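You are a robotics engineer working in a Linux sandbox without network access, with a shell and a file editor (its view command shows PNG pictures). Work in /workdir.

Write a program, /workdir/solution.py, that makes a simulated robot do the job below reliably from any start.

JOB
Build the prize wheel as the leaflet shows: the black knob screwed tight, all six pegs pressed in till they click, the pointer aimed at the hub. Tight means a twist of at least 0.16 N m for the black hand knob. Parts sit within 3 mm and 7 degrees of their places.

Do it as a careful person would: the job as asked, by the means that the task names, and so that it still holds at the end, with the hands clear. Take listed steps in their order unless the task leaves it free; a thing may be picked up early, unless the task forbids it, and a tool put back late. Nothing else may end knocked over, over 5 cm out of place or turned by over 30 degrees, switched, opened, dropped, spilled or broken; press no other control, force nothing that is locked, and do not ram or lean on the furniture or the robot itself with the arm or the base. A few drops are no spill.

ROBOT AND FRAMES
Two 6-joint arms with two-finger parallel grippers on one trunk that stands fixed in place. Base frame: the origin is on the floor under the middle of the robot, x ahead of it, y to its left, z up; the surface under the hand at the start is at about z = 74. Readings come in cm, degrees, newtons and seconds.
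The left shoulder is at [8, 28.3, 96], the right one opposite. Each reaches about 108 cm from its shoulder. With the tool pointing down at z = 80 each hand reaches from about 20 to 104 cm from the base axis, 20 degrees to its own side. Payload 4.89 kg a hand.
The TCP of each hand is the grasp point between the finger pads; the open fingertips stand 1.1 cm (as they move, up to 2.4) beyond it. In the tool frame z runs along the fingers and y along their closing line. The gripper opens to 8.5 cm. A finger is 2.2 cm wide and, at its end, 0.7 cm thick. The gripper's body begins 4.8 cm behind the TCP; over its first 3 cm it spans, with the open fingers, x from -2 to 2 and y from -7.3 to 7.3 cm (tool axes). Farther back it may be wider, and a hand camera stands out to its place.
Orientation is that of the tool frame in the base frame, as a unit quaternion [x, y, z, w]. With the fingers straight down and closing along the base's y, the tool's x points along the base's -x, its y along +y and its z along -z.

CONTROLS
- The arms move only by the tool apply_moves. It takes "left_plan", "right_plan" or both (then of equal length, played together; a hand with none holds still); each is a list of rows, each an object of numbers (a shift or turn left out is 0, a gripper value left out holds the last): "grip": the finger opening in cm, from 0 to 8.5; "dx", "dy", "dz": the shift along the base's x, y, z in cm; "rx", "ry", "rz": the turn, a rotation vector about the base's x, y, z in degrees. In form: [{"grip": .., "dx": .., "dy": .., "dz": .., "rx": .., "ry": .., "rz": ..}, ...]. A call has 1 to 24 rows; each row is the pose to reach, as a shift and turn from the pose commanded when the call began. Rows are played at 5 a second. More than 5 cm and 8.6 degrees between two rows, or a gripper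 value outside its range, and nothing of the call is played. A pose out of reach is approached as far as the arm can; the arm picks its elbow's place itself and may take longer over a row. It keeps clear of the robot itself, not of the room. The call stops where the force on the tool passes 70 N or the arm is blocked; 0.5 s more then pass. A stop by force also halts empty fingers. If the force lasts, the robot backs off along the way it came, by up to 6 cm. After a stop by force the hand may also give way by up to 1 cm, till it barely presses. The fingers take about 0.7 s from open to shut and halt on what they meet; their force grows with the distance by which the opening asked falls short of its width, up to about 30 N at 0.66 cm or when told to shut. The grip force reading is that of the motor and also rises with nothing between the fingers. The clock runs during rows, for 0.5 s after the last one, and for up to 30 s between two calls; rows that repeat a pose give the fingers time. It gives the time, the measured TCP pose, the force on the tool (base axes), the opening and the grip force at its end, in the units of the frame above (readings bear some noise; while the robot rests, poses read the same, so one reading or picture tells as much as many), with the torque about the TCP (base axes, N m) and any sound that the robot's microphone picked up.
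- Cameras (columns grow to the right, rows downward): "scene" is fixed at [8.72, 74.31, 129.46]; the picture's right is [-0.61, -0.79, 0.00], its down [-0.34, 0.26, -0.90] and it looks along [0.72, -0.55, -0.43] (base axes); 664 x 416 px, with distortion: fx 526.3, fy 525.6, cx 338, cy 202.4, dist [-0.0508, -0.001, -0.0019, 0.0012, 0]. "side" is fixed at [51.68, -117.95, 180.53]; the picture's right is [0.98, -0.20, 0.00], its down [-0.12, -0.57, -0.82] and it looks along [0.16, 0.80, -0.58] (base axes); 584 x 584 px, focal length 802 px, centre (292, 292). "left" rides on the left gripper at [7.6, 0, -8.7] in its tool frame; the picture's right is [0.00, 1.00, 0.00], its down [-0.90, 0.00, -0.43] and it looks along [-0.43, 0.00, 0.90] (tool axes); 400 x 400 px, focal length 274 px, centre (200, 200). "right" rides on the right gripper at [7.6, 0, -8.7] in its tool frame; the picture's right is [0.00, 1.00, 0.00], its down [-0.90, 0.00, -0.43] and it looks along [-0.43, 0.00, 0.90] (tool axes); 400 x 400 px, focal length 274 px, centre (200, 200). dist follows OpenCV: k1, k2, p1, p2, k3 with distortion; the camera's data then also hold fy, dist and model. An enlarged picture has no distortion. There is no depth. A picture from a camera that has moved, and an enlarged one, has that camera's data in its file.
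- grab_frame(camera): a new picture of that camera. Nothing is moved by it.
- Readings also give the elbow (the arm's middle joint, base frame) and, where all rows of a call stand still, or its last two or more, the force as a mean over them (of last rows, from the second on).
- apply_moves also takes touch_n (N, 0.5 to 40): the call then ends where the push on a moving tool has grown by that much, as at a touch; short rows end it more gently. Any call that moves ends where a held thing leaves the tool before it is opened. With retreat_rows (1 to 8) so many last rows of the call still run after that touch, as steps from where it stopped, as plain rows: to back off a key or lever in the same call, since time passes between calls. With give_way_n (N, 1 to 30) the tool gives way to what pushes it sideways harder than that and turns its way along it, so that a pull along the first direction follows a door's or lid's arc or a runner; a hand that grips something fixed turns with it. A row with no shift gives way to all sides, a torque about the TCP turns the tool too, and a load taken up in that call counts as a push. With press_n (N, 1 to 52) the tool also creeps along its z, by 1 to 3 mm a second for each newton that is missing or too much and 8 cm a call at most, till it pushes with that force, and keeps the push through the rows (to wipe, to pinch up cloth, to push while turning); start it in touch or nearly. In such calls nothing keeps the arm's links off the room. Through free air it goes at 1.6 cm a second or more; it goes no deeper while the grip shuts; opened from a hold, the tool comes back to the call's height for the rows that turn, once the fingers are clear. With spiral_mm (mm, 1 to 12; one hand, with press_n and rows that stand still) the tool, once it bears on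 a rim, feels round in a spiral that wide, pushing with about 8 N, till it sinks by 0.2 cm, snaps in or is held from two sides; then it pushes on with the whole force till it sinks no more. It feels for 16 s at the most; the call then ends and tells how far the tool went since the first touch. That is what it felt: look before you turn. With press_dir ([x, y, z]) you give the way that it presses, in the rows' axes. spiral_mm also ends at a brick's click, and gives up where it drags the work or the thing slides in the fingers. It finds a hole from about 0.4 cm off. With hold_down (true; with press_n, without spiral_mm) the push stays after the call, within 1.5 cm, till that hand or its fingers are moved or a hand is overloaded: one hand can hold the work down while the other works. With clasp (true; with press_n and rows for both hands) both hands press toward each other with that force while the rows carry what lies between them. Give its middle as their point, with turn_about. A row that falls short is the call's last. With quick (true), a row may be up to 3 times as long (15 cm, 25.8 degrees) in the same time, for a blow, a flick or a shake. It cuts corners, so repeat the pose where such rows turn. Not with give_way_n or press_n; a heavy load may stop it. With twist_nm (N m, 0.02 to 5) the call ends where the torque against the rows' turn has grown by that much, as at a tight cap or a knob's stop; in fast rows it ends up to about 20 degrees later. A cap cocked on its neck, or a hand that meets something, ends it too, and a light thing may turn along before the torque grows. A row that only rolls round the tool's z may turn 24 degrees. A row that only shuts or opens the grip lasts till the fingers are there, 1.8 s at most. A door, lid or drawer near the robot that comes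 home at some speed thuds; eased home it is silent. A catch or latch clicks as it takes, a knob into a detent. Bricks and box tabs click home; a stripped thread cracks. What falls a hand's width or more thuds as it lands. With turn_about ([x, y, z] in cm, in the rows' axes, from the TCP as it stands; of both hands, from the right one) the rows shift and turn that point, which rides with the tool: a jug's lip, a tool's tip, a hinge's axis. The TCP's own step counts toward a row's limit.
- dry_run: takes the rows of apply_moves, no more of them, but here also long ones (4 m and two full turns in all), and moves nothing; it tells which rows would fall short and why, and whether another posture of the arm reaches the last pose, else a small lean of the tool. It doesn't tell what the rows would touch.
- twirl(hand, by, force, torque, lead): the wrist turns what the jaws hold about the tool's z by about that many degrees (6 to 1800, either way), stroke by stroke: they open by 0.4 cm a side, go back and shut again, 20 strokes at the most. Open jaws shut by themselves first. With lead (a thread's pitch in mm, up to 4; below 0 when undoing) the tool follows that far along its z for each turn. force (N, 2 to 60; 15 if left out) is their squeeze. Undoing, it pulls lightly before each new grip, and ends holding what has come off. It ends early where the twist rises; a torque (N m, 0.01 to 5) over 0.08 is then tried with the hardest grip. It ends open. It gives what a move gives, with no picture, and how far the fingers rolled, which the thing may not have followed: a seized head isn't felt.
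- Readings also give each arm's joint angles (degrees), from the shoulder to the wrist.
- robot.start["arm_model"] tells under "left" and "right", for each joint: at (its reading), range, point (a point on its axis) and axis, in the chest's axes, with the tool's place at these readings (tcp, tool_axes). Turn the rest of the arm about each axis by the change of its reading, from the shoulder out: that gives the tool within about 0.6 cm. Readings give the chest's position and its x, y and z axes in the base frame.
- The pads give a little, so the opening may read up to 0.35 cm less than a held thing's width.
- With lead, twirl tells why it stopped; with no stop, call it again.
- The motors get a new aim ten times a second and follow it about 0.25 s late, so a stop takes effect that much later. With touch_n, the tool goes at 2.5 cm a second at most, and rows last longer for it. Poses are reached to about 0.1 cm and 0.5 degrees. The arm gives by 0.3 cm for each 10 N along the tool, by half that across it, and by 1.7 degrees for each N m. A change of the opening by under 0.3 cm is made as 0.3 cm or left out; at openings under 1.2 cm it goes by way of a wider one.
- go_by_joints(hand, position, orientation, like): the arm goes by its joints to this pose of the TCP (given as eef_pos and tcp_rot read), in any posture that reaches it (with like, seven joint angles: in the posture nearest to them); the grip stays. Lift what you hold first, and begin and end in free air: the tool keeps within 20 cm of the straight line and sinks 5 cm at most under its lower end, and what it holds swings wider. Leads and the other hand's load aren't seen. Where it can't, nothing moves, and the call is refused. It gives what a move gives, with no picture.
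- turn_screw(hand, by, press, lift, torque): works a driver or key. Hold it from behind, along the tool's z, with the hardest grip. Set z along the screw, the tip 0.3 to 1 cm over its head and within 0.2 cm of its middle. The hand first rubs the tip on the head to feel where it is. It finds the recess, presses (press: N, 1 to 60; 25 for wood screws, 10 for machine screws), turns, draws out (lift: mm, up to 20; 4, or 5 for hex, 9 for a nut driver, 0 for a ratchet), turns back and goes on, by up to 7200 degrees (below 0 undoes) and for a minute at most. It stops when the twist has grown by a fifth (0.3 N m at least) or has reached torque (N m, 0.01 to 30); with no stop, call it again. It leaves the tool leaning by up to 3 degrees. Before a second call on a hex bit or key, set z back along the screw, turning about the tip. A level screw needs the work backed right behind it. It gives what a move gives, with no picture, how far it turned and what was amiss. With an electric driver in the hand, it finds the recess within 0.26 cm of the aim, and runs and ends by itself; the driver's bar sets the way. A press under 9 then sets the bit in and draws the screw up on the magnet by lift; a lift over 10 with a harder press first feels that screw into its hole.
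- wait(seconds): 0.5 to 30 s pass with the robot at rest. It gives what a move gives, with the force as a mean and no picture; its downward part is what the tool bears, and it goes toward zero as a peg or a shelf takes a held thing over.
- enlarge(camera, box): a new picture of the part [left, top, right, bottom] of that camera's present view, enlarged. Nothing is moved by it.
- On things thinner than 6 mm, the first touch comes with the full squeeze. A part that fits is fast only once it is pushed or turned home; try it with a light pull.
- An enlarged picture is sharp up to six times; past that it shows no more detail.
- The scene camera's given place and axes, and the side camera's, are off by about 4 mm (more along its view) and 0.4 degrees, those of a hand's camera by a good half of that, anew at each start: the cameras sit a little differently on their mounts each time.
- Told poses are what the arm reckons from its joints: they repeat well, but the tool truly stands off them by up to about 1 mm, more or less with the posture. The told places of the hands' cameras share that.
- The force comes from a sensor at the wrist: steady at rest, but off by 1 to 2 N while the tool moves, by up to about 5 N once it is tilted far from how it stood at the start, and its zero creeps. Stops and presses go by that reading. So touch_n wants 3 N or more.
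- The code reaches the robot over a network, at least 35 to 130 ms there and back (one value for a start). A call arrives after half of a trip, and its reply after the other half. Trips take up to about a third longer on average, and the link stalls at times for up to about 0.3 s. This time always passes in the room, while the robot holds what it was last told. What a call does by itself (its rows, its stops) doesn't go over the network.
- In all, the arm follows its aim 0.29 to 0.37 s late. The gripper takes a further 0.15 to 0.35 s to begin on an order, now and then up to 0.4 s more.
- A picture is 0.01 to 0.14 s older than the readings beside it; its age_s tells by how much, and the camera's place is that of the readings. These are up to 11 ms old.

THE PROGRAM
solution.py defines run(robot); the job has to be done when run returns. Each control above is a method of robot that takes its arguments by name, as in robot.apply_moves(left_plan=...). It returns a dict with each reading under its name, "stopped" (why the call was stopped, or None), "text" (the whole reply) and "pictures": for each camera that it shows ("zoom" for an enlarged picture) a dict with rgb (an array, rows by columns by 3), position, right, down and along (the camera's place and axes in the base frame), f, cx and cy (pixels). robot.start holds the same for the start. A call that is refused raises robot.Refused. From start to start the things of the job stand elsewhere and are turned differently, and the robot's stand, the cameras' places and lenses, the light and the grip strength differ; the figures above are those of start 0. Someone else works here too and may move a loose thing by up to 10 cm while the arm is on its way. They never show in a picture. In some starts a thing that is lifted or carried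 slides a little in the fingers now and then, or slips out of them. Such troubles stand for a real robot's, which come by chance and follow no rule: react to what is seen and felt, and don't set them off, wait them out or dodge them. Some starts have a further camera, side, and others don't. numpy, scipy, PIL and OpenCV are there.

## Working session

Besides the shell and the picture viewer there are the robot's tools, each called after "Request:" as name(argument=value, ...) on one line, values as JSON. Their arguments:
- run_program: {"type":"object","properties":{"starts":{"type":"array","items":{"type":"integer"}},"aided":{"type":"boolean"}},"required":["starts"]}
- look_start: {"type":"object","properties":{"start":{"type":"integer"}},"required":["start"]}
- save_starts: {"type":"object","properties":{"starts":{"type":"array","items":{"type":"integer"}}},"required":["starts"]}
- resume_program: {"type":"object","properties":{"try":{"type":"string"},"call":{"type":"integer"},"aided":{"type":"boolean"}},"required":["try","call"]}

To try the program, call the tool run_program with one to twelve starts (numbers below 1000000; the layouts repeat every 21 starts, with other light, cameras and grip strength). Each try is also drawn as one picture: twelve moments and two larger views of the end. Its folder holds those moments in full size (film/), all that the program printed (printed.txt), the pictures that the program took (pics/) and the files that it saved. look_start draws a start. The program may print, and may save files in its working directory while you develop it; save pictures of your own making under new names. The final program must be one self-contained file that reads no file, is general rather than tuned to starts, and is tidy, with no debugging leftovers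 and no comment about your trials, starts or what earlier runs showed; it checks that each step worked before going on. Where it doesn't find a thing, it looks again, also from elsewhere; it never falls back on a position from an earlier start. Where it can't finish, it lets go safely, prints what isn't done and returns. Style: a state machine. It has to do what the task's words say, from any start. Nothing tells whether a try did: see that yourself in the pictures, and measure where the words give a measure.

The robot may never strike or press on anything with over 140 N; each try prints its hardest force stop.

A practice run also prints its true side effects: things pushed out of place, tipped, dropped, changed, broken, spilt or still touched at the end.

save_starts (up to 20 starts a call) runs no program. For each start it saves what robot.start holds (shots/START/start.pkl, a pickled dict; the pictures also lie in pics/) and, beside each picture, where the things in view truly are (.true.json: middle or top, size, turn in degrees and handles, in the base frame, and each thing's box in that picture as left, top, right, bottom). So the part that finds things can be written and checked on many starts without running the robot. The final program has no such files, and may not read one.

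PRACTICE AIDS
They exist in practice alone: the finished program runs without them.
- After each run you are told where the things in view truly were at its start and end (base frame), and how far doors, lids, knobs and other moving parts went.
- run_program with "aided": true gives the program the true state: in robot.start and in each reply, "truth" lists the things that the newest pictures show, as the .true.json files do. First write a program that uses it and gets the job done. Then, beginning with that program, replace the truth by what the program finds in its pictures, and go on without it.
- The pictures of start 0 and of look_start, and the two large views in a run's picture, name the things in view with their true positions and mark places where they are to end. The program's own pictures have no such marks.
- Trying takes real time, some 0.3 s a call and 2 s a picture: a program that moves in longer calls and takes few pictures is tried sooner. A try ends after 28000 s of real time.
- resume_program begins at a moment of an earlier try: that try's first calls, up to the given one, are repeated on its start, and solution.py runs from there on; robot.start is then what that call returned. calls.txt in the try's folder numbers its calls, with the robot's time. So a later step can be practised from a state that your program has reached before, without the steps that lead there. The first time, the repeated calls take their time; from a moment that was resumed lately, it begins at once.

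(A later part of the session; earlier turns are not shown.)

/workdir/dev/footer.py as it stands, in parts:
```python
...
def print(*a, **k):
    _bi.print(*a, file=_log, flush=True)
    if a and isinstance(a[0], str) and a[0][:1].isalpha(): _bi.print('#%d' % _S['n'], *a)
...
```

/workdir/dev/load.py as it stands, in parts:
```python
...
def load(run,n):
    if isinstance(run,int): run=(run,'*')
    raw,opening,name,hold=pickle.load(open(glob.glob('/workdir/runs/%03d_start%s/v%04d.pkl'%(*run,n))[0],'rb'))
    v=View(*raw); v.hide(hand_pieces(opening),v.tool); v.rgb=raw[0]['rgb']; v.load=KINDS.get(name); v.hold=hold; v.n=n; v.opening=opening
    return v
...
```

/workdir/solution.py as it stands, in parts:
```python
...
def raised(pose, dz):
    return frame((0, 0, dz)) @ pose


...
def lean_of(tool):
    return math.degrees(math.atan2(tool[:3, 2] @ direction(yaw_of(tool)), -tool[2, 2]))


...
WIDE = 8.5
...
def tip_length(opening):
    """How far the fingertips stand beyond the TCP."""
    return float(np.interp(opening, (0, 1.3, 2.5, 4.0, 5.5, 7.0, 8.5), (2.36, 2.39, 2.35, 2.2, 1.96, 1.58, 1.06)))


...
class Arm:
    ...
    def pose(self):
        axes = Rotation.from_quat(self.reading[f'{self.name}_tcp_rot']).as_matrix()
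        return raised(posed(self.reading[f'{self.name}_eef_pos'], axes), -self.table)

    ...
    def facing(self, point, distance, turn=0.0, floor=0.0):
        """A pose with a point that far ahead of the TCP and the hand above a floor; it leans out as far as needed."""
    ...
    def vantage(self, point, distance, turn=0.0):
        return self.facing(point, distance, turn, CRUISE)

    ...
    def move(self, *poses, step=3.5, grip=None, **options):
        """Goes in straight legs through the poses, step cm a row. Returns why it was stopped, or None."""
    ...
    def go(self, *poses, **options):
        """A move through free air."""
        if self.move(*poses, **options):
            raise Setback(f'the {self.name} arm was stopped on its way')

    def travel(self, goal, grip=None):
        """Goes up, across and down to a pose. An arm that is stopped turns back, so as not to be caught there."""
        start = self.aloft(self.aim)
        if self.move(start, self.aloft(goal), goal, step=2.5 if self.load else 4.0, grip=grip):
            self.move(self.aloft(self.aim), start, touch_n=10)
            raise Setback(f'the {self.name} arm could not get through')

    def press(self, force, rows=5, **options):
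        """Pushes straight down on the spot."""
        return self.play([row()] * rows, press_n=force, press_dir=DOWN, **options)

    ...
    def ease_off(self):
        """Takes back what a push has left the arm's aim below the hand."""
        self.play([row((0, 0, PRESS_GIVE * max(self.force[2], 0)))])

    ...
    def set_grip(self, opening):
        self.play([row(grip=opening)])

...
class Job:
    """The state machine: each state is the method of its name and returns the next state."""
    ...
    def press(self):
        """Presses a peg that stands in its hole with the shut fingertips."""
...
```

```bash
cd /workdir; cp dev/final_043.py solution.py; cat >> solution.py <<'E'


def run(robot):
    r = robot.start
    if 'pictures' not in r or 'left' not in r['pictures']:
        r['pictures'] = robot.grab_frame(camera='left')['pictures']
    job = Job(robot)
    arm = job.arms[0]
    arm.travel(arm.vantage(np.array([76., 22., 4.]), 20), grip=WIDE)
    tr = robot.grab_frame(camera='left')['truth']
    tr = tr['things'] if isinstance(tr, dict) else tr
    for t in tr:
        print({k: v for k, v in t.items() if k != 'box'})
    pegs = sorted([t for t in tr if 'peg' in t['name'] and 'tray' not in t['name'] and 'centre' in t], key=lambda t: norm(np.array(t['centre'][:2]) - (81.6, 25.0)))
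    for t in pegs[:3]:
        top = np.array([*t['centre'][:2], 6.0])
        tool = arm.facing(top, tip_length(0))
        arm.travel(raised(tool, 1.5), grip=0)
        for force in (15, 30):
            arm.move(raised(tool, -0.6), step=0.1, touch_n=4)
            print(t['centre'], 'touch', arm.pose[2, 3] - tool[2, 3], arm.force, arm.reading.get('heard'))
            arm.press(force, rows=10)
            print('  press', force, arm.pose[2, 3] - tool[2, 3], arm.force, arm.reading.get('heard'))
            arm.ease_off()
            arm.go(raised(tool, 1.0), step=0.5)
    arm.travel(arm.vantage(np.array([76., 22., 4.]), 20), grip=WIDE)
    tr = robot.grab_frame(camera='left')['truth']
    tr = tr['things'] if isinstance(tr, dict) else tr
    for t in tr:
        print({k: v for k, v in t.items() if k != 'box'})
E
```

```text
(no output)
```

Request:
resume_program(try="043_start118", call=454, aided=true)

```text
start 118: the program ran to its end; ended at 1089 s after 32 calls; force stops 0; side effects: none; picture: runs/044_start118/film.png
truly, at the start (base frame, cm): walnut wheel base middle [87.5, 19.0, 77.6], turned -93.0 degrees; white bearing disc middle [69.1, 22.5, 74.4], turned -53.0 degrees; rainbow wheel middle [87.8, 47.2, 75.4], turned -100.0 degrees; thick brass washer middle [93.5, -16.5, 76.3], turned -90.0 degrees; square pointer post middle [93.5, -6.3, 77.3], turned -90.0 degrees; red pointer middle [93.5, -11.7, 76.6], turned -2.0 degrees; white wheel peg middle [76.2, -8.4, 76.2], turned -90.0 degrees; white wheel peg middle [80.8, -8.4, 76.2], turned -90.0 degrees; white wheel peg middle [76.2, -13.0, 76.2], turned -90.0 degrees; white wheel peg middle [80.8, -13.0, 76.2], turned -90.0 degrees; white wheel peg middle [76.2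, -17.6, 76.2], turned -90.0 degrees; white wheel peg middle [80.8, -17.6, 76.2], turned -90.0 degrees; black hand knob middle [79.8, -1.2, 75.3], turned 136.0 degrees
truly, at the end (base frame, cm): walnut wheel base middle [87.6, 19.0, 77.6], turned -94.0 degrees; white bearing disc middle [87.7, 20.9, 76.4], turned -56.0 degrees; rainbow wheel middle [87.7, 20.9, 78.2], turned -94.0 degrees; thick brass washer middle [87.7, 20.9, 79.8], turned 137.0 degrees; square pointer post middle [87.0, 9.7, 77.2], turned -4.0 degrees; red pointer middle [87.0, 10.1, 79.1], turned -94.0 degrees; white wheel peg middle [93.8, 16.8, 78.4], turned -50.0 degrees; white wheel peg middle [94.4, 24.1, 78.5], turned -49.0 degrees; white wheel peg middle [87.2, 13.6, 78.5], turned -50.0 degrees; white wheel peg middle [88.3, 28.3, 78.4], turned -48.0 degrees; white wheel peg middle [81.1, 17.7, 78.4], turned -66.0 degrees; white wheel peg middle [81.6, 25.1, 78.4], turned -64.0 degrees; black hand knob middle [87.7, 20.9, 81.5], turned 96.0 degrees; leaflet middle [117.1, 17.4, 87.3], turned -94.0 degrees
uch -0.06999999999999318 [ 0.2 -0.4  3.2] None
  press 30 -0.20999999999999375 [-4.   1.7 29.7] None
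[88.2, 28.3, 78.5] touch -0.060000000000002274 [-0.1 -0.5  2. ] None
  press 15 -0.1599999999999966 [ 0.4  0.2 14.9] None
[88.2, 28.3, 78.5] touch -0.060000000000002274 [ 0.  -0.4  2.1] None
  press 30 -0.23000000000000398 [-2.3  0.5 30.3] None
[81.1, 17.6, 78.4] touch -0.04000000000000625 [ 0.4 -0.9  2.3] None
  press 15 -0.15000000000000568 [-1.3 -1.3 14.6] None
[81.1, 17.6, 78.4] touch -0.04000000000000625 [-0.1 -0.1  2.3] None
  press 30 -0.20000000000000284 [-3.6 -1.6 29.4] None
{'name': 'walnut wheel base', 'centre': [87.6, 19.0, 77.6], 'size': [23.8, 20.0, 7.2], 'yaw': -94.0, 'tilt': 0, 'foot_top_z': [74.0, 81.2]}
{'name': 'white bearing disc', 'centre': [87.7, 20.9, 76.4], 'size': [5.2, 5.2, 0.8], 'yaw': -56.0, 'tilt': 0, 'foot_top_z': [76.0, 76.8]}
{'name': 'rainbow wheel', 'centre': [87.7, 20.9, 78.2], 'size': [17.6, 17.6, 2.8], 'yaw': -94.0, 'tilt': 0, 'foot_top_z': [76.8, 79.6]}
{'name': 'thick brass washer', 'centre': [87.7, 20.9, 79.8], 'size': [2.8, 2.8, 0.5], 'yaw': 137.0, 'tilt': 180, 'foot_top_z': [79.6, 80.1]}
{'name': 'square pointer post', 'centre': [87.0, 9.7, 77.2], 'size': [2.0, 2.0, 5.2], 'yaw': -4.0, 'tilt': 0, 'foot_top_z': [74.6, 79.8]}
{'name': 'red pointer', 'centre': [87.0, 10.1, 79.1], 'size': [5.1, 2.8, 1.0], 'yaw': -94.0, 'tilt': 0, 'foot_top_z': [78.6, 79.6]}
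{'name': 'white wheel peg', 'centre': [93.8, 16.8, 78.4], 'size': [1.3, 1.3, 3.1], 'yaw': -50.0, 'tilt': 0, 'foot_top_z': [76.9, 80.0]}
{'name': 'white wheel peg', 'centre': [94.4, 24.1, 78.5], 'size': [1.3, 1.3, 3.1], 'yaw': -49.0, 'tilt': 1, 'foot_top_z': [76.9, 80.0]}
{'name': 'white wheel peg', 'centre': [87.2, 13.6, 78.5], 'size': [1.3, 1.3, 3.1], 'yaw': -50.0, 'tilt': 1, 'foot_top_z': [77.0, 80.1]}
{'name': 'white wheel peg', 'centre': [88.3, 28.3, 78.4], 'size': [1.3, 1.3, 3.1], 'yaw': -48.0, 'tilt': 0, 'foot_top_z': [76.9, 80.0]}
{'name': 'white wheel peg', 'centre': [81.1, 17.7, 78.4], 'size': [1.3, 1.3, 3.1], 'yaw': -66.0, 'tilt': 0, 'foot_top_z': [76.9, 80.0]}
{'name': 'white wheel peg', 'centre': [81.6, 25.1, 78.4], 'size': [1.3, 1.3, 3.1], 'yaw': -64.0, 'tilt': 0, 'foot_top_z': [76.9, 80.0]}
{'name': 'black hand knob', 'centre': [87.7, 20.9, 81.5], 'size': [3.5, 3.5, 2.6], 'yaw': 96.0, 'tilt': 0, 'foot_top_z': [80.2, 82.8]}
{'name': 'leaflet', 'centre': [117.1, 17.4, 87.3], 'size': [42.0, 19.3, 26.5], 'yaw': -94.0, 'tilt': 0, 'foot_top_z': [74.0, 100.5]}
```

```bash
cd /workdir; cp dev/final_043.py solution.py; cat runs/044_start118/printed.txt | head -30
```

```text
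{'name': 'walnut wheel base', 'centre': [87.6, 19.0, 77.6], 'size': [23.8, 20.0, 7.2], 'yaw': -94.0, 'tilt': 0, 'foot_top_z': [74.0, 81.2]}
{'name': 'white bearing disc', 'centre': [87.7, 21.0, 76.4], 'size': [5.2, 5.2, 0.8], 'yaw': -56.0, 'tilt': 0, 'foot_top_z': [76.0, 76.8]}
{'name': 'rainbow wheel', 'centre': [87.7, 20.9, 78.2], 'size': [17.6, 17.6, 2.8], 'yaw': -94.0, 'tilt': 0, 'foot_top_z': [76.8, 79.6]}
{'name': 'thick brass washer', 'centre': [87.7, 20.9, 79.8], 'size': [2.8, 2.8, 0.5], 'yaw': 137.0, 'tilt': 180, 'foot_top_z': [79.6, 80.1]}
{'name': 'square pointer post', 'centre': [87.0, 9.7, 77.2], 'size': [2.0, 2.0, 5.2], 'yaw': -4.0, 'tilt': 0, 'foot_top_z': [74.6, 79.8]}
{'name': 'red pointer', 'centre': [87.0, 10.1, 79.1], 'size': [5.1, 2.8, 1.0], 'yaw': -94.0, 'tilt': 0, 'foot_top_z': [78.6, 79.6]}
{'name': 'white wheel peg', 'centre': [93.9, 16.8, 78.4], 'size': [1.3, 1.3, 3.1], 'yaw': -50.0, 'tilt': 0, 'foot_top_z': [76.9, 80.0]}
{'name': 'white wheel peg', 'centre': [94.3, 24.2, 78.5], 'size': [1.3, 1.3, 3.1], 'yaw': -48.0, 'tilt': 1, 'foot_top_z': [76.9, 80.0]}
{'name': 'white wheel peg', 'centre': [87.3, 13.6, 78.5], 'size': [1.3, 1.3, 3.1], 'yaw': -49.0, 'tilt': 1, 'foot_top_z': [77.0, 80.1]}
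{'name': 'white wheel peg', 'centre': [88.2, 28.3, 78.5], 'size': [1.3, 1.3, 3.1], 'yaw': -49.0, 'tilt': 1, 'foot_top_z': [76.9, 80.0]}
{'name': 'white wheel peg', 'centre': [81.1, 17.6, 78.4], 'size': [1.3, 1.3, 3.1], 'yaw': -65.0, 'tilt': 1, 'foot_top_z': [76.9, 80.0]}
{'name': 'white wheel peg', 'centre': [81.6, 25.0, 78.6], 'size': [1.3, 1.3, 3.1], 'yaw': -64.0, 'tilt': 1, 'foot_top_z': [77.0, 80.1]}
{'name': 'black hand knob', 'centre': [87.7, 20.9, 81.5], 'size': [3.5, 3.5, 2.6], 'yaw': 96.0, 'tilt': 0, 'foot_top_z': [80.2, 82.8]}
{'name': 'leaflet', 'centre': [117.1, 17.4, 87.3], 'size': [42.0, 19.3, 26.5], 'yaw': -94.0, 'tilt': 0, 'foot_top_z': [74.0, 100.5]}
[81.6, 25.0, 78.6] touch 0.060000000000002274 [-0.2 -0.5  1.5] None
  press 15 -0.15000000000000568 [-1.9 -0.7 16.1] None
[81.6, 25.0, 78.6] touch -0.06999999999999318 [ 0.2 -0.4  3.2] None
  press 30 -0.20999999999999375 [-4.   1.7 29.7] None
[88.2, 28.3, 78.5] touch -0.060000000000002274 [-0.1 -0.5  2. ] None
  press 15 -0.1599999999999966 [ 0.4  0.2 14.9] None
[88.2, 28.3, 78.5] touch -0.060000000000002274 [ 0.  -0.4  2.1] None
  press 30 -0.23000000000000398 [-2.3  0.5 30.3] None
[81.1, 17.6, 78.4] touch -0.04000000000000625 [ 0.4 -0.9  2.3] None
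  press 15 -0.15000000000000568 [-1.3 -1.3 14.6] None
[81.1, 17.6, 78.4] touch -0.04000000000000625 [-0.1 -0.1  2.3] None
  press 30 -0.20000000000000284 [-3.6 -1.6 29.4] None
{'name': 'walnut wheel base', 'centre': [87.6, 19.0, 77.6], 'size': [23.8, 20.0, 7.2], 'yaw': -94.0, 'tilt': 0, 'foot_top_z': [74.0, 81.2]}
{'name': 'white bearing disc', 'centre': [87.7, 20.9, 76.4], 'size': [5.2, 5.2, 0.8], 'yaw': -56.0, 'tilt': 0, 'foot_top_z': [76.0, 76.8]}
{'name': 'rainbow wheel', 'centre': [87.7, 20.9, 78.2], 'size': [17.6, 17.6, 2.8], 'yaw': -94.0, 'tilt': 0, 'foot_top_z': [76.8, 79.6]}
{'name': 'thick brass washer', 'centre': [87.7, 20.9, 79.8], 'size': [2.8, 2.8, 0.5], 'yaw': 137.0, 'tilt': 180, 'foot_top_z': [79.6, 80.1]}
```

```bash
cd /workdir; cp dev/final_043.py solution.py; cat >> solution.py <<'E'


def run(robot):
    job = Job(robot)
    arm = job.arms[0]
    def show(tag):
        tr = robot.grab_frame(camera='left')['truth']
        tr = tr['things'] if isinstance(tr, dict) else tr
        t = min([t for t in tr if 'peg' in t['name'] and 'centre' in t], key=lambda t: norm(np.array(t['centre'][:2]) - (81.6, 25.0)))
        print(tag, arm.pose[:3, 3], round(lean_of(arm.pose), 1), arm.force, arm.opening, arm.reading.get('heard'), t['centre'], t['tilt'], t['foot_top_z'])
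    show('start')
    for f in (12, 15):
        arm.press(f)
        show(f'press {f}')
    arm.set_grip(1.9)
    show('open')
    arm.go(raised(arm.aim, 2.5), step=1.0)
    show('up')
E
```

```text
(no output)
```

Request:
resume_program(try="043_start118", call=407, aided=true)

```text
start 118: the program ran to its end; ended at 929 s after 9 calls; force stops 0; side effects: wheel post is still touched; picture: runs/045_start118/film.png
truly, at the start (base frame, cm): walnut wheel base middle [87.5, 19.0, 77.6], turned -93.0 degrees; white bearing disc middle [69.1, 22.5, 74.4], turned -53.0 degrees; rainbow wheel middle [87.8, 47.2, 75.4], turned -100.0 degrees; thick brass washer middle [93.5, -16.5, 76.3], turned -90.0 degrees; square pointer post middle [93.5, -6.3, 77.3], turned -90.0 degrees; red pointer middle [93.5, -11.7, 76.6], turned -2.0 degrees; white wheel peg middle [76.2, -8.4, 76.2], turned -90.0 degrees; white wheel peg middle [80.8, -8.4, 76.2], turned -90.0 degrees; white wheel peg middle [76.2, -13.0, 76.2], turned -90.0 degrees; white wheel peg middle [80.8, -13.0, 76.2], turned -90.0 degrees; white wheel peg middle [76.2, -17.6, 76.2], turned -90.0 degrees; white wheel peg middle [80.8, -17.6, 76.2], turned -90.0 degrees; black hand knob middle [79.8, -1.2, 75.3], turned 136.0 degrees
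truly, at the end (base frame, cm): walnut wheel base middle [87.6, 19.0, 77.6], turned -94.0 degrees; white bearing disc middle [87.7, 21.0, 76.4], turned -56.0 degrees; rainbow wheel middle [87.7, 20.9, 78.2], turned -94.0 degrees; thick brass washer middle [87.7, 20.9, 79.8], turned 137.0 degrees; square pointer post middle [86.9, 9.8, 77.2], turned -4.0 degrees; red pointer middle [93.4, -11.2, 76.6], turned 7.0 degrees; white wheel peg middle [93.9, 16.8, 78.4], turned -50.0 degrees; white wheel peg middle [94.3, 24.2, 78.5], turned -48.0 degrees; white wheel peg middle [87.3, 13.6, 78.5], turned -49.0 degrees; white wheel peg middle [88.2, 28.3, 78.5], turned -49.0 degrees; white wheel peg middle [81.1, 17.6, 78.4], turned -65.0 degrees; white wheel peg middle [81.6, 25.0, 78.6], turned -64.0 degrees; black hand knob middle [87.7, 20.9, 81.5], turned 96.0 degrees; leaflet middle [117.1, 17.4, 87.3], turned -94.0 degrees; gold ball finial middle [73.5, 62.0, 75.1], turned -90.0 degrees; gold ball finial middle [73.5, 67.5, 75.1], turned -90.0 degrees
start [43.99 45.98 26.01] -0.1 [0.6 0.3 0.3] 8.47 None [81.6, 25.0, 78.6] 1 [77.0, 80.1]
press 12 [44.03 45.99 24.21] -0.1 [0.1 0.1 0.8] 8.47 None [81.6, 25.0, 78.6] 1 [77.0, 80.1]
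press 15 [44.03 45.98 22.16] -0.2 [ 0.4 -0.5  1.5] 8.47 None [81.6, 25.0, 78.6] 1 [77.0, 80.1]
open [44.03 45.98 22.17] -0.1 [ 0.6 -0.6  1.1] 1.97 None [81.6, 25.0, 78.6] 1 [77.0, 80.1]
up [44.02 45.98 24.67] -0.4 [ 0.3 -0.4  1. ] 1.97 None [81.6, 25.0, 78.6] 1 [77.0, 80.1]
```

```bash
cd /workdir; cp dev/final_043.py solution.py; awk '{d=$2-p; p=$2; printf "%s %s d%.1f %s\n",$1,$2,d,$4}' runs/043_start118/calls.txt | sed -n 205,392p | paste - - - - | column -t; ls runs/043_start118/pics | grep png | awk -F_ '$1>=220 && $1<=440' | tr '\n' ' '
```

```text
222_zoom.png 229_zoom.png 316_left.png 318_zoom.png 320_zoom.png 322_zoom.png 329_zoom.png 337_left.png 339_zoom.png 341_zoom.png 343_zoom.png 351_zoom.png 358_left.png 360_zoom.png 362_zoom.png 364_zoom.png 372_zoom.png 379_left.png 381_zoom.png 383_zoom.png 385_zoom.png 392_zoom.png 400_left.png 402_zoom.png 404_zoom.png 406_zoom.png 413_zoom.png 421_left.png 423_zoom.png 425_zoom.png 427_zoom.png 434_zoom.png bash: column: command not found
```

```bash
cd /workdir; awk '{d=$2-p; p=$2; printf "%s:%s/%.1f%s\n",$1,$2,d,substr($4,1,1)}' runs/043_start118/calls.txt | sed -n 255,412p | paste - - - - - - - -; python - <<'E'
import json,glob,os
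for n in (316,318,329,337,351,358,372,379,392,400,402,404,406,413,421,423,425,427,434,442):
    f=glob.glob(f'runs/043_start118/pics/{n}_*.json')[0]
    j=json.load(open(f)); print(n, {k:j[k] for k in j if k in('position','time_s','camera','along')})
E
```

```text
255:610.2/2.5a	256:611.6/1.4a	257:616.4/4.8a	258:621.3/4.9a	259:623.6/2.3a	260:630.0/6.4a	261:634.9/4.9a	262:639.7/4.8a
263:641.7/2.0a	264:643.5/1.8a	265:645.4/1.9a	266:647.2/1.8a	267:648.7/1.5a	268:650.3/1.6a	269:654.1/3.8a	270:654.3/0.2g
271:659.2/4.9a	272:659.3/0.1e	273:660.8/1.5a	274:660.9/0.1e	275:665.2/4.3a	276:665.3/0.1e	277:666.8/1.5a	278:668.8/2.0a
279:670.3/1.5a	280:672.3/2.0a	281:677.1/4.8a	282:679.0/1.9a	283:679.1/0.1e	284:680.8/1.7a	285:683.3/2.5a	286:686.8/3.5a
287:688.4/1.6a	288:690.0/1.6a	289:692.3/2.3a	290:692.4/0.1g	291:697.2/4.8a	292:697.3/0.1e	293:698.8/1.5a	294:698.9/0.1e
295:702.9/4.0a	296:703.1/0.2e	297:704.6/1.5a	298:706.6/2.0a	299:708.2/1.6a	300:710.3/2.1a	301:715.1/4.8a	302:717.4/2.3a
303:717.6/0.2e	304:719.2/1.6a	305:721.7/2.5a	306:725.1/3.4a	307:727.5/2.4a	308:729.1/1.6a	309:731.1/2.0a	310:731.2/0.1g
311:736.1/4.9a	312:736.3/0.2e	313:737.8/1.5a	314:737.9/0.1e	315:742.1/4.2a	316:742.2/0.1e	317:743.7/1.5a	318:745.8/2.1a
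319:747.2/1.4a	320:749.2/2.0a	321:754.1/4.9a	322:755.7/1.6a	323:755.9/0.2e	324:757.3/1.4a	325:759.8/2.5a	326:763.4/3.6a
327:765.3/1.9a	328:766.9/1.6a	329:768.7/1.8a	330:768.9/0.2g	331:773.3/4.4a	332:773.5/0.2e	333:775.0/1.5a	334:775.1/0.1e
335:779.3/4.2a	336:779.4/0.1e	337:780.9/1.5a	338:782.9/2.0a	339:784.4/1.5a	340:786.4/2.0a	341:791.3/4.9a	342:794.2/2.9a
343:794.3/0.1e	344:796.0/1.7a	345:798.5/2.5a	346:801.9/3.4a	347:804.2/2.3a	348:805.8/1.6a	349:808.0/2.2a	350:808.2/0.2g
351:812.8/4.6a	352:812.9/0.1e	353:814.4/1.5a	354:814.5/0.1e	355:818.9/4.4a	356:819.1/0.2e	357:820.6/1.5a	358:822.6/2.0a
359:824.2/1.6a	360:826.3/2.1a	361:831.4/5.1a	362:833.3/1.9a	363:833.4/0.1e	364:835.1/1.7a	365:837.6/2.5a	366:841.0/3.4a
367:843.8/2.8a	368:845.4/1.6a	369:847.7/2.3a	370:847.8/0.1g	371:852.3/4.5a	372:852.4/0.1e	373:853.9/1.5a	374:854.0/0.1e
375:857.1/3.1a	376:857.3/0.2e	377:858.8/1.5a	378:860.8/2.0a	379:862.4/1.6a	380:864.5/2.1a	381:869.4/4.9a	382:871.9/2.5a
383:872.0/0.1e	384:873.7/1.7a	385:876.1/2.4a	386:879.5/3.4a	387:881.9/2.4a	388:883.5/1.6a	389:886.0/2.5a	390:886.1/0.1g
391:891.0/4.9a	392:895.8/4.8a	393:897.0/1.2a	394:897.2/0.2e	395:898.6/1.4a	396:898.8/0.2e	397:901.6/2.8a	398:901.7/0.1e
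399:903.2/1.5a	400:905.7/2.5a	401:907.1/1.4a	402:909.3/2.2a	403:914.2/4.9a	404:915.6/1.4a	405:915.8/0.2e	406:918.0/2.2a
407:921.1/3.1a	408:922.5/1.4a	409:924.6/2.1a	410:928.0/3.4a	411:928.1/0.1g	412:931.6/3.5a		
316 {'position': [79.93, 19.31, 104.71], 'along': [0.4292, -0.054, -0.9016]}
318 {'position': [67.65, -8.16, 97.66], 'along': [0.388, -0.1944, -0.901]}
329 {'position': [85.55, 17.44, 92.86], 'along': [0.4771, -0.0342, -0.8782]}
337 {'position': [80.01, 19.29, 104.65], 'along': [0.4242, -0.0499, -0.9042]}
351 {'position': [86.05, 24.74, 93.0], 'along': [0.4713, -0.0277, -0.8815]}
358 {'position': [79.99, 19.45, 104.67], 'along': [0.4234, -0.0518, -0.9044]}
372 {'position': [79.53, 14.25, 93.31], 'along': [0.4241, -0.0333, -0.905]}
379 {'position': [79.91, 19.39, 104.65], 'along': [0.4275, -0.0511, -0.9026]}
392 {'position': [79.18, 29.04, 92.44], 'along': [0.5206, -0.0383, -0.853]}
400 {'position': [79.97, 19.45, 104.65], 'along': [0.4248, -0.0538, -0.9037]}
402 {'position': [66.56, -15.13, 96.94], 'along': [0.431, -0.2689, -0.8613]}
404 {'position': [70.25, -9.2, 96.96], 'along': [0.4318, -0.2694, -0.8608]}
406 {'position': [68.72, -13.17, 90.03], 'along': [0.4493, -0.2655, -0.853]}
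413 {'position': [72.05, 18.55, 92.5], 'along': [0.519, -0.0451, -0.8536]}
421 {'position': [79.99, 19.42, 104.68], 'along': [0.4273, -0.0507, -0.9026]}
423 {'position': [69.5, -14.58, 96.09], 'along': [0.5008, -0.2886, -0.816]}
425 {'position': [72.98, -8.49, 96.11], 'along': [0.5008, -0.2893, -0.8158]}
427 {'position': [72.09, -12.53, 88.71], 'along': [0.564, -0.3236, -0.7597]}
434 {'position': [70.44, 25.68, 91.26], 'along': [0.6468, -0.0378, -0.7617]}
442 {'position': [80.03, 19.26, 104.63], 'along': [0.4225, -0.0489, -0.905]}
```

```bash
cd /workdir; cp dev/final_043.py solution.py; cat >> solution.py <<'E'


def run(robot):
    job = Job(robot)
    arm = job.arms[0]
    def show(tag):
        tr = robot.grab_frame(camera='left')['truth']
        tr = tr['things'] if isinstance(tr, dict) else tr
        t = min([t for t in tr if 'peg' in t['name'] and 'centre' in t], key=lambda t: norm(np.array(t['centre'][:2]) - (81.6, 25.0)))
        print(tag, arm.pose[:3, 3], round(lean_of(arm.pose), 1), arm.force, arm.opening, arm.reading.get('heard'), t['centre'], t['tilt'], t['foot_top_z'])
    show('start')
    print(arm.reading['text'])
    arm.set_grip(1.9)
    show('open')
    arm.go(raised(arm.aim, 2.5), step=1.0)
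    show('up')
E
```

```text
(no output)
```

Request:
resume_program(try="043_start118", call=386, aided=true)

```text
start 118: the program ran to its end; ended at 884 s after 5 calls; force stops 0; side effects: none; picture: runs/046_start118/film.png
truly, at the start (base frame, cm): walnut wheel base middle [87.5, 19.0, 77.6], turned -93.0 degrees; white bearing disc middle [69.1, 22.5, 74.4], turned -53.0 degrees; rainbow wheel middle [87.8, 47.2, 75.4], turned -100.0 degrees; thick brass washer middle [93.5, -16.5, 76.3], turned -90.0 degrees; square pointer post middle [93.5, -6.3, 77.3], turned -90.0 degrees; red pointer middle [93.5, -11.7, 76.6], turned -2.0 degrees; white wheel peg middle [76.2, -8.4, 76.2], turned -90.0 degrees; white wheel peg middle [80.8, -8.4, 76.2], turned -90.0 degrees; white wheel peg middle [76.2, -13.0, 76.2], turned -90.0 degrees; white wheel peg middle [80.8, -13.0, 76.2], turned -90.0 degrees; white wheel peg middle [76.2, -17.6, 76.2], turned -90.0 degrees; white wheel peg middle [80.8, -17.6, 76.2], turned -90.0 degrees; black hand knob middle [79.8, -1.2, 75.3], turned 136.0 degrees
truly, at the end (base frame, cm): walnut wheel base middle [87.6, 19.0, 77.6], turned -94.0 degrees; white bearing disc middle [87.7, 21.0, 76.4], turned -56.0 degrees; rainbow wheel middle [87.7, 20.9, 78.2], turned -94.0 degrees; thick brass washer middle [87.7, 20.9, 79.8], turned 137.0 degrees; square pointer post middle [93.5, -6.3, 77.3], turned -90.0 degrees; red pointer middle [93.4, -11.2, 76.6], turned 7.0 degrees; white wheel peg middle [93.9, 16.8, 78.4], turned -50.0 degrees; white wheel peg middle [94.3, 24.2, 78.5], turned -48.0 degrees; white wheel peg middle [87.3, 13.6, 78.5], turned -49.0 degrees; white wheel peg middle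 [88.2, 28.3, 78.5], turned -49.0 degrees; white wheel peg middle [81.1, 17.7, 78.4], turned -65.0 degrees; white wheel peg middle [81.6, 25.0, 78.6], turned -64.0 degrees; black hand knob middle [87.7, 20.9, 81.5], turned 96.0 degrees; leaflet middle [117.1, 17.4, 87.3], turned -94.0 degrees; gold ball finial middle [73.5, 62.0, 75.1], turned -90.0 degrees; orange candy cup middle [82.5, 65.0, 75.7], turned -90.0 degrees
start [81.11 25.06  6.66] 15.2 [-1.6 -0.3  7. ] 1.27 snap [81.5, 25.0, 78.4] 0 [76.9, 80.0]
time_s: 879.5
left_eef_pos: [81.11, 25.06, 80.66]
left_tcp_rot: [0.03, 0.991, -0.004, 0.132]
left_wrist_force: [-1.6, -0.3, 7.0]
left_torque: [0.13, -0.02, 0.02]
left_opening: 1.27
left_finger_force: 39.3
left_joint angles: [2.6, 44.3, 0.0, 85.4, 144.9, 89.7, -0.9]
left_elbow: [35.6, 39.99, 126.41]
right_eef_pos: [44.03, -45.93, 99.94]
right_tcp_rot: [0.228, 0.974, 0.001, 0.001]
right_wrist_force: [0.8, -0.3, 0.5]
right_torque: [0.07, 0.11, -0.04]
right_opening: 3.31
right_finger_force: 0.1
right_joint angles: [-26.5, -15.3, 0.0, 124.5, 109.2, 89.9, -0.1]
right_elbow: [-3.79, -36.38, 137.01]
left joints allow a turn about the tool's z of: [170.0, -170.0]
chest position: [-0.02, -0.01, 96.0]
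chest axes: [[1.0, 0.0, 0.0002], [0.0, 1.0, 0.0], [-0.0002, 0.0, 1.0]]
heard: snap
open [81.12 25.07  6.68] 15.0 [-0.4 -1.   1.3] 1.97 None [81.6, 25.0, 78.6] 1 [77.0, 80.1]
up [81.12 25.07  8.84] 15.0 [-0.9 -1.4  0. ] 1.97 None [81.6, 25.0, 78.6] 1 [77.0, 80.1]
```

```bash
cd /workdir; sed -i "s/^    print(arm.reading\['text'\])/    arm.press(12)\n    show('press')/" solution.py; tail -12 solution.py
```

```text
    def show(tag):
        tr = robot.grab_frame(camera='left')['truth']
        tr = tr['things'] if isinstance(tr, dict) else tr
        t = min([t for t in tr if 'peg' in t['name'] and 'centre' in t], key=lambda t: norm(np.array(t['centre'][:2]) - (81.6, 25.0)))
        print(tag, arm.pose[:3, 3], round(lean_of(arm.pose), 1), arm.force, arm.opening, arm.reading.get('heard'), t['centre'], t['tilt'], t['foot_top_z'])
    show('start')
    arm.press(12)
    show('press')
    arm.set_grip(1.9)
    show('open')
    arm.go(raised(arm.aim, 2.5), step=1.0)
    show('up')
```

Request:
resume_program(try="043_start118", call=386, aided=true)

```text
start 118: the program ran to its end; ended at 886 s after 7 calls; force stops 0; side effects: none; picture: runs/047_start118/film.png
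truly, at the start (base frame, cm): walnut wheel base middle [87.5, 19.0, 77.6], turned -93.0 degrees; white bearing disc middle [69.1, 22.5, 74.4], turned -53.0 degrees; rainbow wheel middle [87.8, 47.2, 75.4], turned -100.0 degrees; thick brass washer middle [93.5, -16.5, 76.3], turned -90.0 degrees; square pointer post middle [93.5, -6.3, 77.3], turned -90.0 degrees; red pointer middle [93.5, -11.7, 76.6], turned -2.0 degrees; white wheel peg middle [76.2, -8.4, 76.2], turned -90.0 degrees; white wheel peg middle [80.8, -8.4, 76.2], turned -90.0 degrees; white wheel peg middle [76.2, -13.0, 76.2], turned -90.0 degrees; white wheel peg middle [80.8, -13.0, 76.2], turned -90.0 degrees; white wheel peg middle [76.2, -17.6, 76.2], turned -90.0 degrees; white wheel peg middle [80.8, -17.6, 76.2], turned -90.0 degrees; black hand knob middle [79.8, -1.2, 75.3], turned 136.0 degrees
truly, at the end (base frame, cm): walnut wheel base middle [87.6, 19.0, 77.6], turned -94.0 degrees; rainbow wheel middle [87.7, 20.9, 78.2], turned -94.0 degrees; thick brass washer middle [87.7, 20.9, 79.8], turned 137.0 degrees; square pointer post middle [93.5, -6.3, 77.3], turned -90.0 degrees; red pointer middle [93.4, -11.2, 76.6], turned 7.0 degrees; white wheel peg middle [93.8, 16.8, 78.4], turned -50.0 degrees; white wheel peg middle [94.4, 24.2, 78.5], turned -49.0 degrees; white wheel peg middle [87.2, 13.6, 78.5], turned -49.0 degrees; white wheel peg middle [88.2, 28.3, 78.5], turned -49.0 degrees; white wheel peg middle [81.1, 17.7, 78.4], turned -65.0 degrees; white wheel peg middle [81.6, 25.1, 78.4], turned -64.0 degrees; black hand knob middle [87.7, 20.9, 81.5], turned 96.0 degrees; leaflet middle [117.1, 17.4, 87.3], turned -94.0 degrees; gold ball finial middle [73.5, 62.0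, 75.1], turned -90.0 degrees; orange candy cup middle [82.5, 65.0, 75.7], turned -90.0 degrees; gold ball finial middle [73.5, 67.5, 75.1], turned -90.0 degrees
start [81.11 25.06  6.66] 15.2 [-1.6 -0.3  7. ] 1.27 snap [81.5, 25.0, 78.4] 0 [76.9, 80.0]
press [81.17 25.11  6.5 ] 15.3 [-2.9  0.1 12.4] 1.27 None [81.6, 25.1, 78.3] 0 [76.7, 79.8]
open [81.13 25.08  6.59] 15.3 [-0.2 -1.2  1.7] 1.97 None [81.6, 25.1, 78.4] 1 [76.9, 80.0]
up [81.1  25.07  8.46] 14.9 [-1.2 -0.9  0.2] 1.97 None [81.6, 25.1, 78.4] 1 [76.9, 80.0]
```

```bash
cd /workdir; cp dev/final_043.py solution.py; sed -n 330,700p solution.py
```

```text
    halves = [[(-1.4, 1.1 * s), (2.2, 1.1 * s), (1.71, 0), (-1.4, -1.1 * s)] for s in (1, -1)]
    body = [prism(corners, 0, 1.0) for corners in [head] + halves]
    return Kind('pointer', body, [(body, scarlet)], scarlet,
                width=2.2, waist=(0.45, 0, 0.55), tips=0.1, grips=(0, 180), period=360, easy_lean=10,
                tray=PARTS_TRAY, stroke=1.2)


BASE, DISC, WHEEL, WASHER, KNOB = _base(), _disc(), _wheel(), _washer(), _knob()
PEG, POST, POINTER = _peg(), _post(), _pointer()
PEG_HOLE = [([lathe((0.307, 0), sides=24)], dark)]
POST_HOLE = [([block((1.425, 0))], dark)]


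# ---------------------------------------------------------------------------- seeing

def table_colour(rgb):
    """The table's colour in a picture taken over it: that of the greenest large area."""
    soft = cv2.blur(rgb.astype(np.float32), (5, 5)).reshape(-1, 3)
    greenness = np.log((soft[:, 1] + 4) / (soft[:, 0] + 4))
    return np.median(soft[np.abs(greenness - np.percentile(greenness, 85)) < 0.08], axis=0)


class View:
    """A hand camera's picture, split into hue and lightness, with the poses of camera and tool."""

    def __init__(self, picture, colour, tool, mount):
        self.tool, self.eye = tool, tool @ mount
        self.focal, self.centre = picture['f'], np.array([picture['cx'], picture['cy']])
        soft = (cv2.GaussianBlur(picture['rgb'].astype(np.float32), (0, 0), 1.0) + 4) / (np.float32(colour) + 4)
        self.channels = cv2.split(soft)
        self.red = np.log(soft[..., 0] / soft[..., 1])
        self.blue = np.log(soft[..., 2] / soft[..., 1])
        self.light = np.log(soft.max(axis=2))
        self.hidden = np.zeros(self.light.shape, np.uint8)
        self.table_scale = self.scale(self.onto(np.array(self.light.shape[::-1]) / 2, 0))
        self.maps = {}

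    def map(self, colour):
        if colour not in self.maps:
            self.maps[colour] = np.float32(colour(self))
        return self.maps[colour]

    def pixels(self, in_camera):
        return in_camera[..., :2] / np.maximum(in_camera[..., 2:], 0.5) * self.focal + self.centre

    def project(self, points):
        return self.pixels(apply(inv(self.eye), points))

    def onto(self, pixel, z):
        """The point at height z that a pixel shows."""
        ray = self.eye[:3, :3] @ np.r_[(pixel - self.centre) / self.focal, 1.0]
        return self.eye[:3, 3] + ray * (z - self.eye[2, 3]) / min(ray[2], -1e-3)

    def scale(self, point):
        """Pixels for each cm at a point."""
        return self.focal / max(apply(inv(self.eye), point)[2], 1.0)

    def cover(self, pieces, pose):
        """The pixels that a body covers."""
        mask = np.zeros_like(self.hidden)
        for piece in pieces:
            hull = cv2.convexHull(np.float32(self.project(apply(pose, piece))))
            cv2.fillConvexPoly(mask, np.int32(np.round((hull - 0.5) * 16)), 1, shift=4)
        return mask

    def hide(self, pieces, pose):
        self.hidden |= cv2.dilate(self.cover(pieces, pose), np.ones((7, 7), np.uint8))

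    def shows(self, points):
        px = self.project(points)
        return ((px > 2) & (px < np.array(self.light.shape[::-1]) - 2)).all(axis=-1) & (sample(self.hidden, px) < 0.1)

    def at(self, colour, points):
        return sample(self.map(colour), self.project(points))

    def floor_plan(self, z, cell=0.4, span=36.0):
        """A grid of points at height z round what the camera looks at; x runs down the rows."""
        middle = self.onto(np.array(self.light.shape[::-1]) / 2, z)
        steps = np.arange(-span, span, cell)
        x, y = np.meshgrid(middle[0] + steps, middle[1] + steps, indexing='ij')
        return np.stack([x, y, np.full_like(x, z)], axis=-1)


def sample(image, px):
    px = np.asarray(px, np.float32)
    if px.size == 0:
        return np.zeros(px.shape[:-1])
    grid = px.reshape(len(px) if px.ndim > 1 else 1, -1, 2) - 0.5
    values = cv2.remap(np.float32(image), grid, None, cv2.INTER_LINEAR, borderMode=cv2.BORDER_REPLICATE)
    return values.reshape(px.shape[:-1])


@dataclass
class Trace:
    """Points of a body's outline and where a picture shows the edge at each of them."""
    view: View
    points: np.ndarray
    edges: np.ndarray
    normals: np.ndarray
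    weights: np.ndarray

    def gaps(self, in_camera):
        return ((self.view.pixels(apply(in_camera, self.points)) - self.edges) * self.normals).sum(axis=1)


def outline(view, pieces, in_camera, spacing=4.0):
    """Points along a body's visible silhouette, with their pixels and outward normals."""
    points, normals = [], []
    for piece in pieces:
        px = view.pixels(apply(in_camera, piece))
        start = cv2.convexHull(np.float32(px), returnPoints=False).ravel()
        end = np.roll(start, -1)
        side = px[end] - px[start]
        length = norm(side, axis=1) + 1e-9
        way = np.r_[0, np.cumsum(length)]
        count = int(np.clip(way[-1] / spacing, 12, 300))
        along = (np.arange(count) + 0.5) * way[-1] / count
        i = np.searchsorted(way, along) - 1
        share = ((along - way[i]) / length[i])[:, None]
        points.append(piece[start[i]] * (1 - share) + piece[end[i]] * share)
        normals.append(np.c_[side[i, 1], -side[i, 0]] / length[i, None])
    points, normals = np.vstack(points), np.vstack(normals)
    px = view.pixels(apply(in_camera, points))
    pose = view.eye @ in_camera
    keep = view.shows(apply(pose, points)) & (sample(view.cover(pieces, pose), px + 2 * normals) < 0.3)
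    return points[keep], px[keep], normals[keep]


def falls(image, px, normals, reach):
    """How much an image drops outward, at each whole pixel up to reach across an outline."""
    profile = sample(image, px[:, None] + np.arange(-reach - 3, reach + 4.0)[:, None] * normals[:, None])
    return sum(k * profile[:, i:i + 2 * reach + 1] for i, k in enumerate((0.25, 0.4, 0.35, 0, -0.35, -0.4, -0.25)))


def trace(view, pieces, colour, in_camera, reach):
    """Seeks, up to reach pixels across the outline, where the colour ends; with no colour, any edge."""
    points, px, normals = outline(view, pieces, in_camera)
    if colour:
        fall = falls(view.map(colour), px, normals, reach)
    else:
        contrast = norm([falls(channel, px, normals, reach) for channel in view.channels], axis=0)
        fall = 1.5 * contrast / np.exp(sample(view.light, px))[:, None]
    rows = np.arange(len(px))
    best = np.argmax(fall * (1 - 0.3 * np.linspace(-1, 1, 2 * reach + 1) ** 2), axis=1)
    peak = np.clip(best, 1, 2 * reach - 1)
    before, at, after = fall[rows, peak - 1], fall[rows, peak], fall[rows, peak + 1]
    offset = peak - reach + np.clip(0.5 * (before - after) / np.minimum(before - 2 * at + after, -1e-6), -1, 1)
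    return Trace(view, points, px + offset[:, None] * normals, normals, ramp(fall[rows, best], 0.08, 0.35))


def solve(traces, place, values, spread, softness=1.0):
    """The values that lay the outlines on their edges; place(values, view) is the body's pose in a camera."""
    def residuals(v):
        return np.concatenate([t.gaps(place(v, t.view)) * t.weights for t in traces] + [v / spread])
    return least_squares(residuals, values, loss='cauchy', f_scale=softness, x_scale=np.minimum(spread, 1), max_nfev=15).x


def fit(marks, views, place, spread, reach=12, values=None):
    """Fits outlines by colour from coarse to fine, then by contrast, which is sharper.

    Returns the values and the share of the outline that lies where its colour ends.
    """
    def traces(px, by_colour=True):
        return [trace(v, pieces, by_colour and colour, place(values, v), px) for v in views for pieces, colour in marks]
    spread = np.array(spread, float)
    values = np.zeros(len(spread)) if values is None else values
    for px in (reach, max(reach * 2 // 3, 5), max(reach // 3, 5)):
        values = solve(traces(px), place, values, spread, max(2.0, px / 4))
    for px in (4, 2):
        values = solve(traces(px, by_colour=False), place, values, spread)
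    hits = np.concatenate([(np.abs(t.gaps(place(values, t.view))) < 3.5) * t.weights for t in traces(5)])
    return values, hits.sum() / max(len(hits), 20)


def best_fit(fits):
    """The best of some (pose, quality) pairs."""
    return max(fits, key=lambda pair: pair[1])


def refine(marks, views, pose, slack=0.3, rise=0.0, tilt=0.0, turn=30.0):
    """Corrects a pose that is off by up to slack; it may also rise, tilt and turn by about as much as given."""
    def moved(v):
        return frame(pose[:3, 3]) @ nudge(v[:3], v[3:]) @ posed((0, 0, 0), pose[:3, :3])
    reach = int(np.clip(slack * max(v.scale(pose[:3, 3]) for v in views), 4, 45))
    spread = np.maximum([5, 5, rise, tilt, tilt, turn], 1e-4)
    values, quality = fit(marks, views, lambda v, view: inv(view.eye) @ moved(v), spread, reach)
    return moved(values), quality


def triangulate(kind, views, pose):
    """A part's place in two views and how well it fits, given a pose that is right as far as the first one tells."""
    marks = kind.marks_in(pose)
    pieces, colour = marks[0]
    ray = apply(pose, np.vstack(pieces)).mean(axis=0) - views[0].eye[:3, 3]
    evidence = (views[1].map(kind.blob or colour) - 0.4) * (1 - views[1].hidden)
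    poses = [frame(ray / ray[2] * dz) @ pose for dz in np.arange(-2.4, 4.1, 0.2)]
    pose = max(poses, key=lambda p: (evidence * views[1].cover(pieces, p)).sum() / views[1].scale(p[:3, 3]) ** 2)
    for slack in (0.08 * kind.radius + 0.3, 0.2):
        pose, quality = refine(marks, views, pose, slack, rise=1.0, turn=kind.turn_spread(pose))
    return pose, quality


def leaning(kind, views, guess):
    """The best fit of a flat round part that leans steeply on something, whichever way."""
    middle = apply(guess, kind.waist)
    starts = [frame(middle, yaw, 55) @ frame(-np.array(kind.waist)) for yaw in range(0, 360, 45)]
    return best_fit(refine(kind.marks, views, triangulate(kind, views, start)[0], 0.3, 1.0, 5.0) for start in starts)


def measure(kind, views, guesses):
    """The best of some guesses at a part's pose, corrected by two views, and how well it fits."""
    for guess in [pose for pose in guesses if kind.lying(pose)]:
        guesses = guesses + [turned(guess, 180, apply(guess, np.vstack(kind.marks_in(guess)[0][0])).mean(axis=0))]
    fits = [triangulate(kind, views, guess) for guess in guesses]
    pose, quality = max(fits, key=lambda pair: pair[1] - kind.oddness(pair[0]))
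    if quality < CLOSE_FIT:
        tilted, better = refine(kind.marks_in(pose), views, pose, 0.08 * kind.radius + 0.3, 1.0, 5.0, kind.turn_spread(pose))
        if kind is WASHER and better < CLOSE_FIT and (steep := leaning(kind, views, guesses[0]))[1] > CLOSE_FIT:
            tilted, better = steep
        if better > quality + 0.12:
            return tilted, better
    error = kind.off_level(pose)
    if abs(error) < (0.5 if kind.lying(pose) else 0.25):
        pose = refine(kind.marks_in(pose), views, raised(pose, error), 0.2, turn=kind.turn_spread(pose))[0]
    return pose, quality


def filled(kind, view, pose):
    """How much of a part's place has its colour in a view."""
    pieces, colour = kind.marks_in(pose)[0]
    cover = view.cover(pieces, pose)
    return (view.map(kind.blob or colour) * cover).sum() / cover.sum() if cover.any() else 1.0


def fit_mount(kind, views, pose):
    """The camera's pose on its hand and a resting part's pose that agree with all views, and how well they do."""
    mount = inv(views[0].tool) @ views[0].eye
    spread = np.array([5, 5, 5, 0.5, 0.5, 1.0, 1, 1, 1])

    def place(v, view):
        return inv(view.tool @ mount @ nudge(v[3:6], v[6:])) @ frame(v[:3]) @ pose

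    def origin_in(view):
        cover = view.cover(kind.marks[0][0], pose)
        shifts = [centroid(mask) - centroid(cover) for mask in blobs(view, kind.blob) if mask.sum() > 0.3 * cover.sum()]
        return view.project(pose[:3, 3]) + min(shifts, key=norm, default=0)
    origins = [(view, origin_in(view)) for view in views]

    def residuals(v):
        return np.concatenate([(view.pixels(place(v, view)[:3, 3]) - px) / 4 for view, px in origins] + [v / spread])
    values, quality = fit(kind.marks, views, place, spread, 18, least_squares(residuals, np.zeros(9), loss='soft_l1').x)
    return mount @ nudge(values[3:6], values[6:]), frame(values[:3]) @ pose, quality


def blobs(view, colour):
    """The solid patches of a colour, as masks; small holes count with them, and thin lines and letters don't count."""
    mask = (view.map(colour) > 0.45) & (view.hidden == 0)
    holes = ndimage.binary_fill_holes(ndimage.binary_dilation(mask)) & ~ndimage.binary_dilation(mask)
    mask |= ndimage.binary_dilation(holes & (patch_sizes(holes) < 6 * view.table_scale ** 2), iterations=2)
    brush = cv2.getStructuringElement(cv2.MORPH_ELLIPSE, (2 * max(int(0.25 * view.table_scale), 2) + 1,) * 2)
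    labels, count = ndimage.label(cv2.morphologyEx(np.uint8(mask), cv2.MORPH_OPEN, brush))
    sizes = np.bincount(labels.ravel())
    return [np.uint8(labels == i) for i in range(1, count + 1) if sizes[i] >= 20]


def centroid(mask):
    m = cv2.moments(mask, binaryImage=True)
    return np.array([m['m10'], m['m01']]) / max(m['m00'], 1) + 0.5


def share_round(view, mask, colour):
    """How much of what lies round a patch has a colour."""
    gap = int(2 + 0.08 * math.sqrt(mask.sum()))
    distance = cv2.distanceTransform(1 - mask, cv2.DIST_L2, 3)
    ring = (distance > gap) & (distance < 2.5 * gap) & (view.hidden == 0)
    return (view.map(colour)[ring] > 0.3).sum() / max(ring.sum(), 1)


def overlay(view, mask, pieces, pose):
    """Slides a body at its height onto a patch. Returns its pose and how well the two cover each other."""
    z = apply(pose, np.vstack(pieces))[:, 2].mean()
    target = view.onto(centroid(mask), z)
    pose = frame((*(target - pose[:3, 3])[:2], 0)) @ pose
    pose = frame(target - view.onto(centroid(view.cover(pieces, pose)), z)) @ pose
    cover = view.cover(pieces, pose) & (1 - view.hidden)
    return pose, (cover & mask).sum() / max((cover | mask).sum(), 1)


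def match_patch(kind, view, mask, pose):
    """Slides and turns a small part at its height till it best explains a patch. Returns its pose and how well it does."""
    pieces = kind.solid if kind is KNOB else kind.marks_in(pose)[0][0]
    period = 360 if kind.lying(pose) else kind.period
    pose, score = overlay(view, mask, pieces, pose)
    if score > 0.3 and period:
        pose, score = best_fit(overlay(view, mask, pieces, frame(yaw=a) @ pose) for a in range(0, period, 10))
    return pose, score * view.shows(apply(pose, np.vstack(pieces))).mean()


def sector_maps(view):
    return [tint(view, red, blue, 0.22, 0.28) for red, blue in SECTOR_HUES]


def spot_wheel(view, z):
    """The wheel with its underside at height z, by the order of its colours round the hub."""
    grid = view.floor_plan(z + 1.0)
    px, seen = view.project(grid), view.shows(grid)
    phases = sum(sample(hue, px) * np.exp(-1j * math.radians(30 + 60 * k)) for k, hue in enumerate(sector_maps(view)))
    steps = np.arange(-21, 22) * 0.4
    offsets = steps[:, None] + 1j * steps[None, :]
    kernel = np.exp(1j * np.angle(offsets)) * (np.abs(offsets) > 2.5) * (np.abs(offsets) < 8.3)
    match = signal.fftconvolve(phases * seen, kernel[::-1, ::-1], mode='same') / np.abs(kernel).sum()
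    best = np.unravel_index(np.abs(match).argmax(), match.shape)
    if abs(match[best]) < 0.28:
        return []
    return [(frame((*grid[best][:2], z), math.degrees(np.angle(match[best]))), abs(match[best]))]


def turn_to_sectors(view, wheel):
    """The wheel's pose turned to where its sectors have their colours; as it was if too little of it shows."""
    angles = np.arange(0, 360, 0.5)
    rings = wheel[:3, 3] + np.array([[r * direction(a) + (0, 0, 1) for r in np.arange(3.5, 8.4, 0.5)] for a in angles])
    seen = view.shows(rings)
    if seen.mean() < 0.3:
        return wheel
    shares = [(sample(hue, view.project(rings)) * seen).sum(axis=1) for hue in sector_maps(view)]
    match = sum(np.roll(share, -120 * k - i) for k, share in enumerate(shares) for i in range(120))
    return frame(wheel[:3, 3], angles[ndimage.gaussian_filter1d(match, 3, mode='wrap').argmax()] - 0.25)


def spot_axle(view):
    """The bare base's axle, as the middle of a round of walnut with the table about it."""
    grid = view.floor_plan(BASE_TOP)
    wood, green = (np.float32(view.at(colour, grid) * view.shows(grid)) for colour in (walnut, cloth))
    steps = np.arange(-30, 31) * 0.4
    radii = np.hypot(steps[:, None], steps[None, :])
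    inside, border = (np.float32(mask) / mask.sum() for mask in (radii < 9.8, (radii > 10.2) & (radii < 12)))
    match = cv2.filter2D(wood - green, -1, inside) * np.sqrt(np.maximum(cv2.filter2D(green, -1, border), 0))
    best = np.unravel_index(match.argmax(), match.shape)
    return [(frame((*grid[best][:2], 0)), match[best])] if match[best] > 0.35 else []


def turn_to_nose(view, axle):
    """The base's pose about an axle, turned to where the most walnut stands out."""
    nose = [(x, y, BASE_TOP) for x in np.arange(10.3, 13.4, 0.3) for y in np.linspace(-1, 1, 9) * (14.2 - x) * 0.85]
    poses = [frame((*axle[:2, 3], 0), yaw) for yaw in range(0, 360, 4)]
    points = np.array([apply(pose, nose) for pose in poses])
    wood = view.at(walnut, points) * (1 - view.at(birch, points)) - view.at(cloth, points)
    return poses[(wood * view.shows(points)).mean(axis=1).argmax()]


def tray_edges(view):
    """The trays' edges in a view, as rows of (x, y, radius, top)."""
    grid = view.floor_plan(PARTS_TRAY, cell=0.3, span=15.0)
    tray = ndimage.binary_opening((view.at(birch, grid) > 0.4) & view.shows(grid), np.ones((3, 3)))
    edge = grid[tray & ~ndimage.binary_erosion(tray)]
    return np.c_[edge[:, :2], np.full(len(edge), 0.25), edge[:, 2]]


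def free_spots(view, radius):
    """Places with bare table that far all round, the roomiest and nearest first."""
    grid = view.floor_plan(0.0)
    free = (view.at(cloth, grid) > 0.2) & view.shows(grid)
    room = 0.4 * ndimage.distance_transform_edt(np.pad(ndimage.binary_closing(free), 1))[1:-1, 1:-1]
    points, room = grid[room > radius][:, :2], room[room > radius]
    spots = []
    for point in points[np.argsort(0.2 * (points[:, 0] + np.abs(points[:, 1])) - np.minimum(room, radius + 2))]:
        if all(norm(point - spot) > 5 for spot in spots):
            spots.append(point)
    return spots
```

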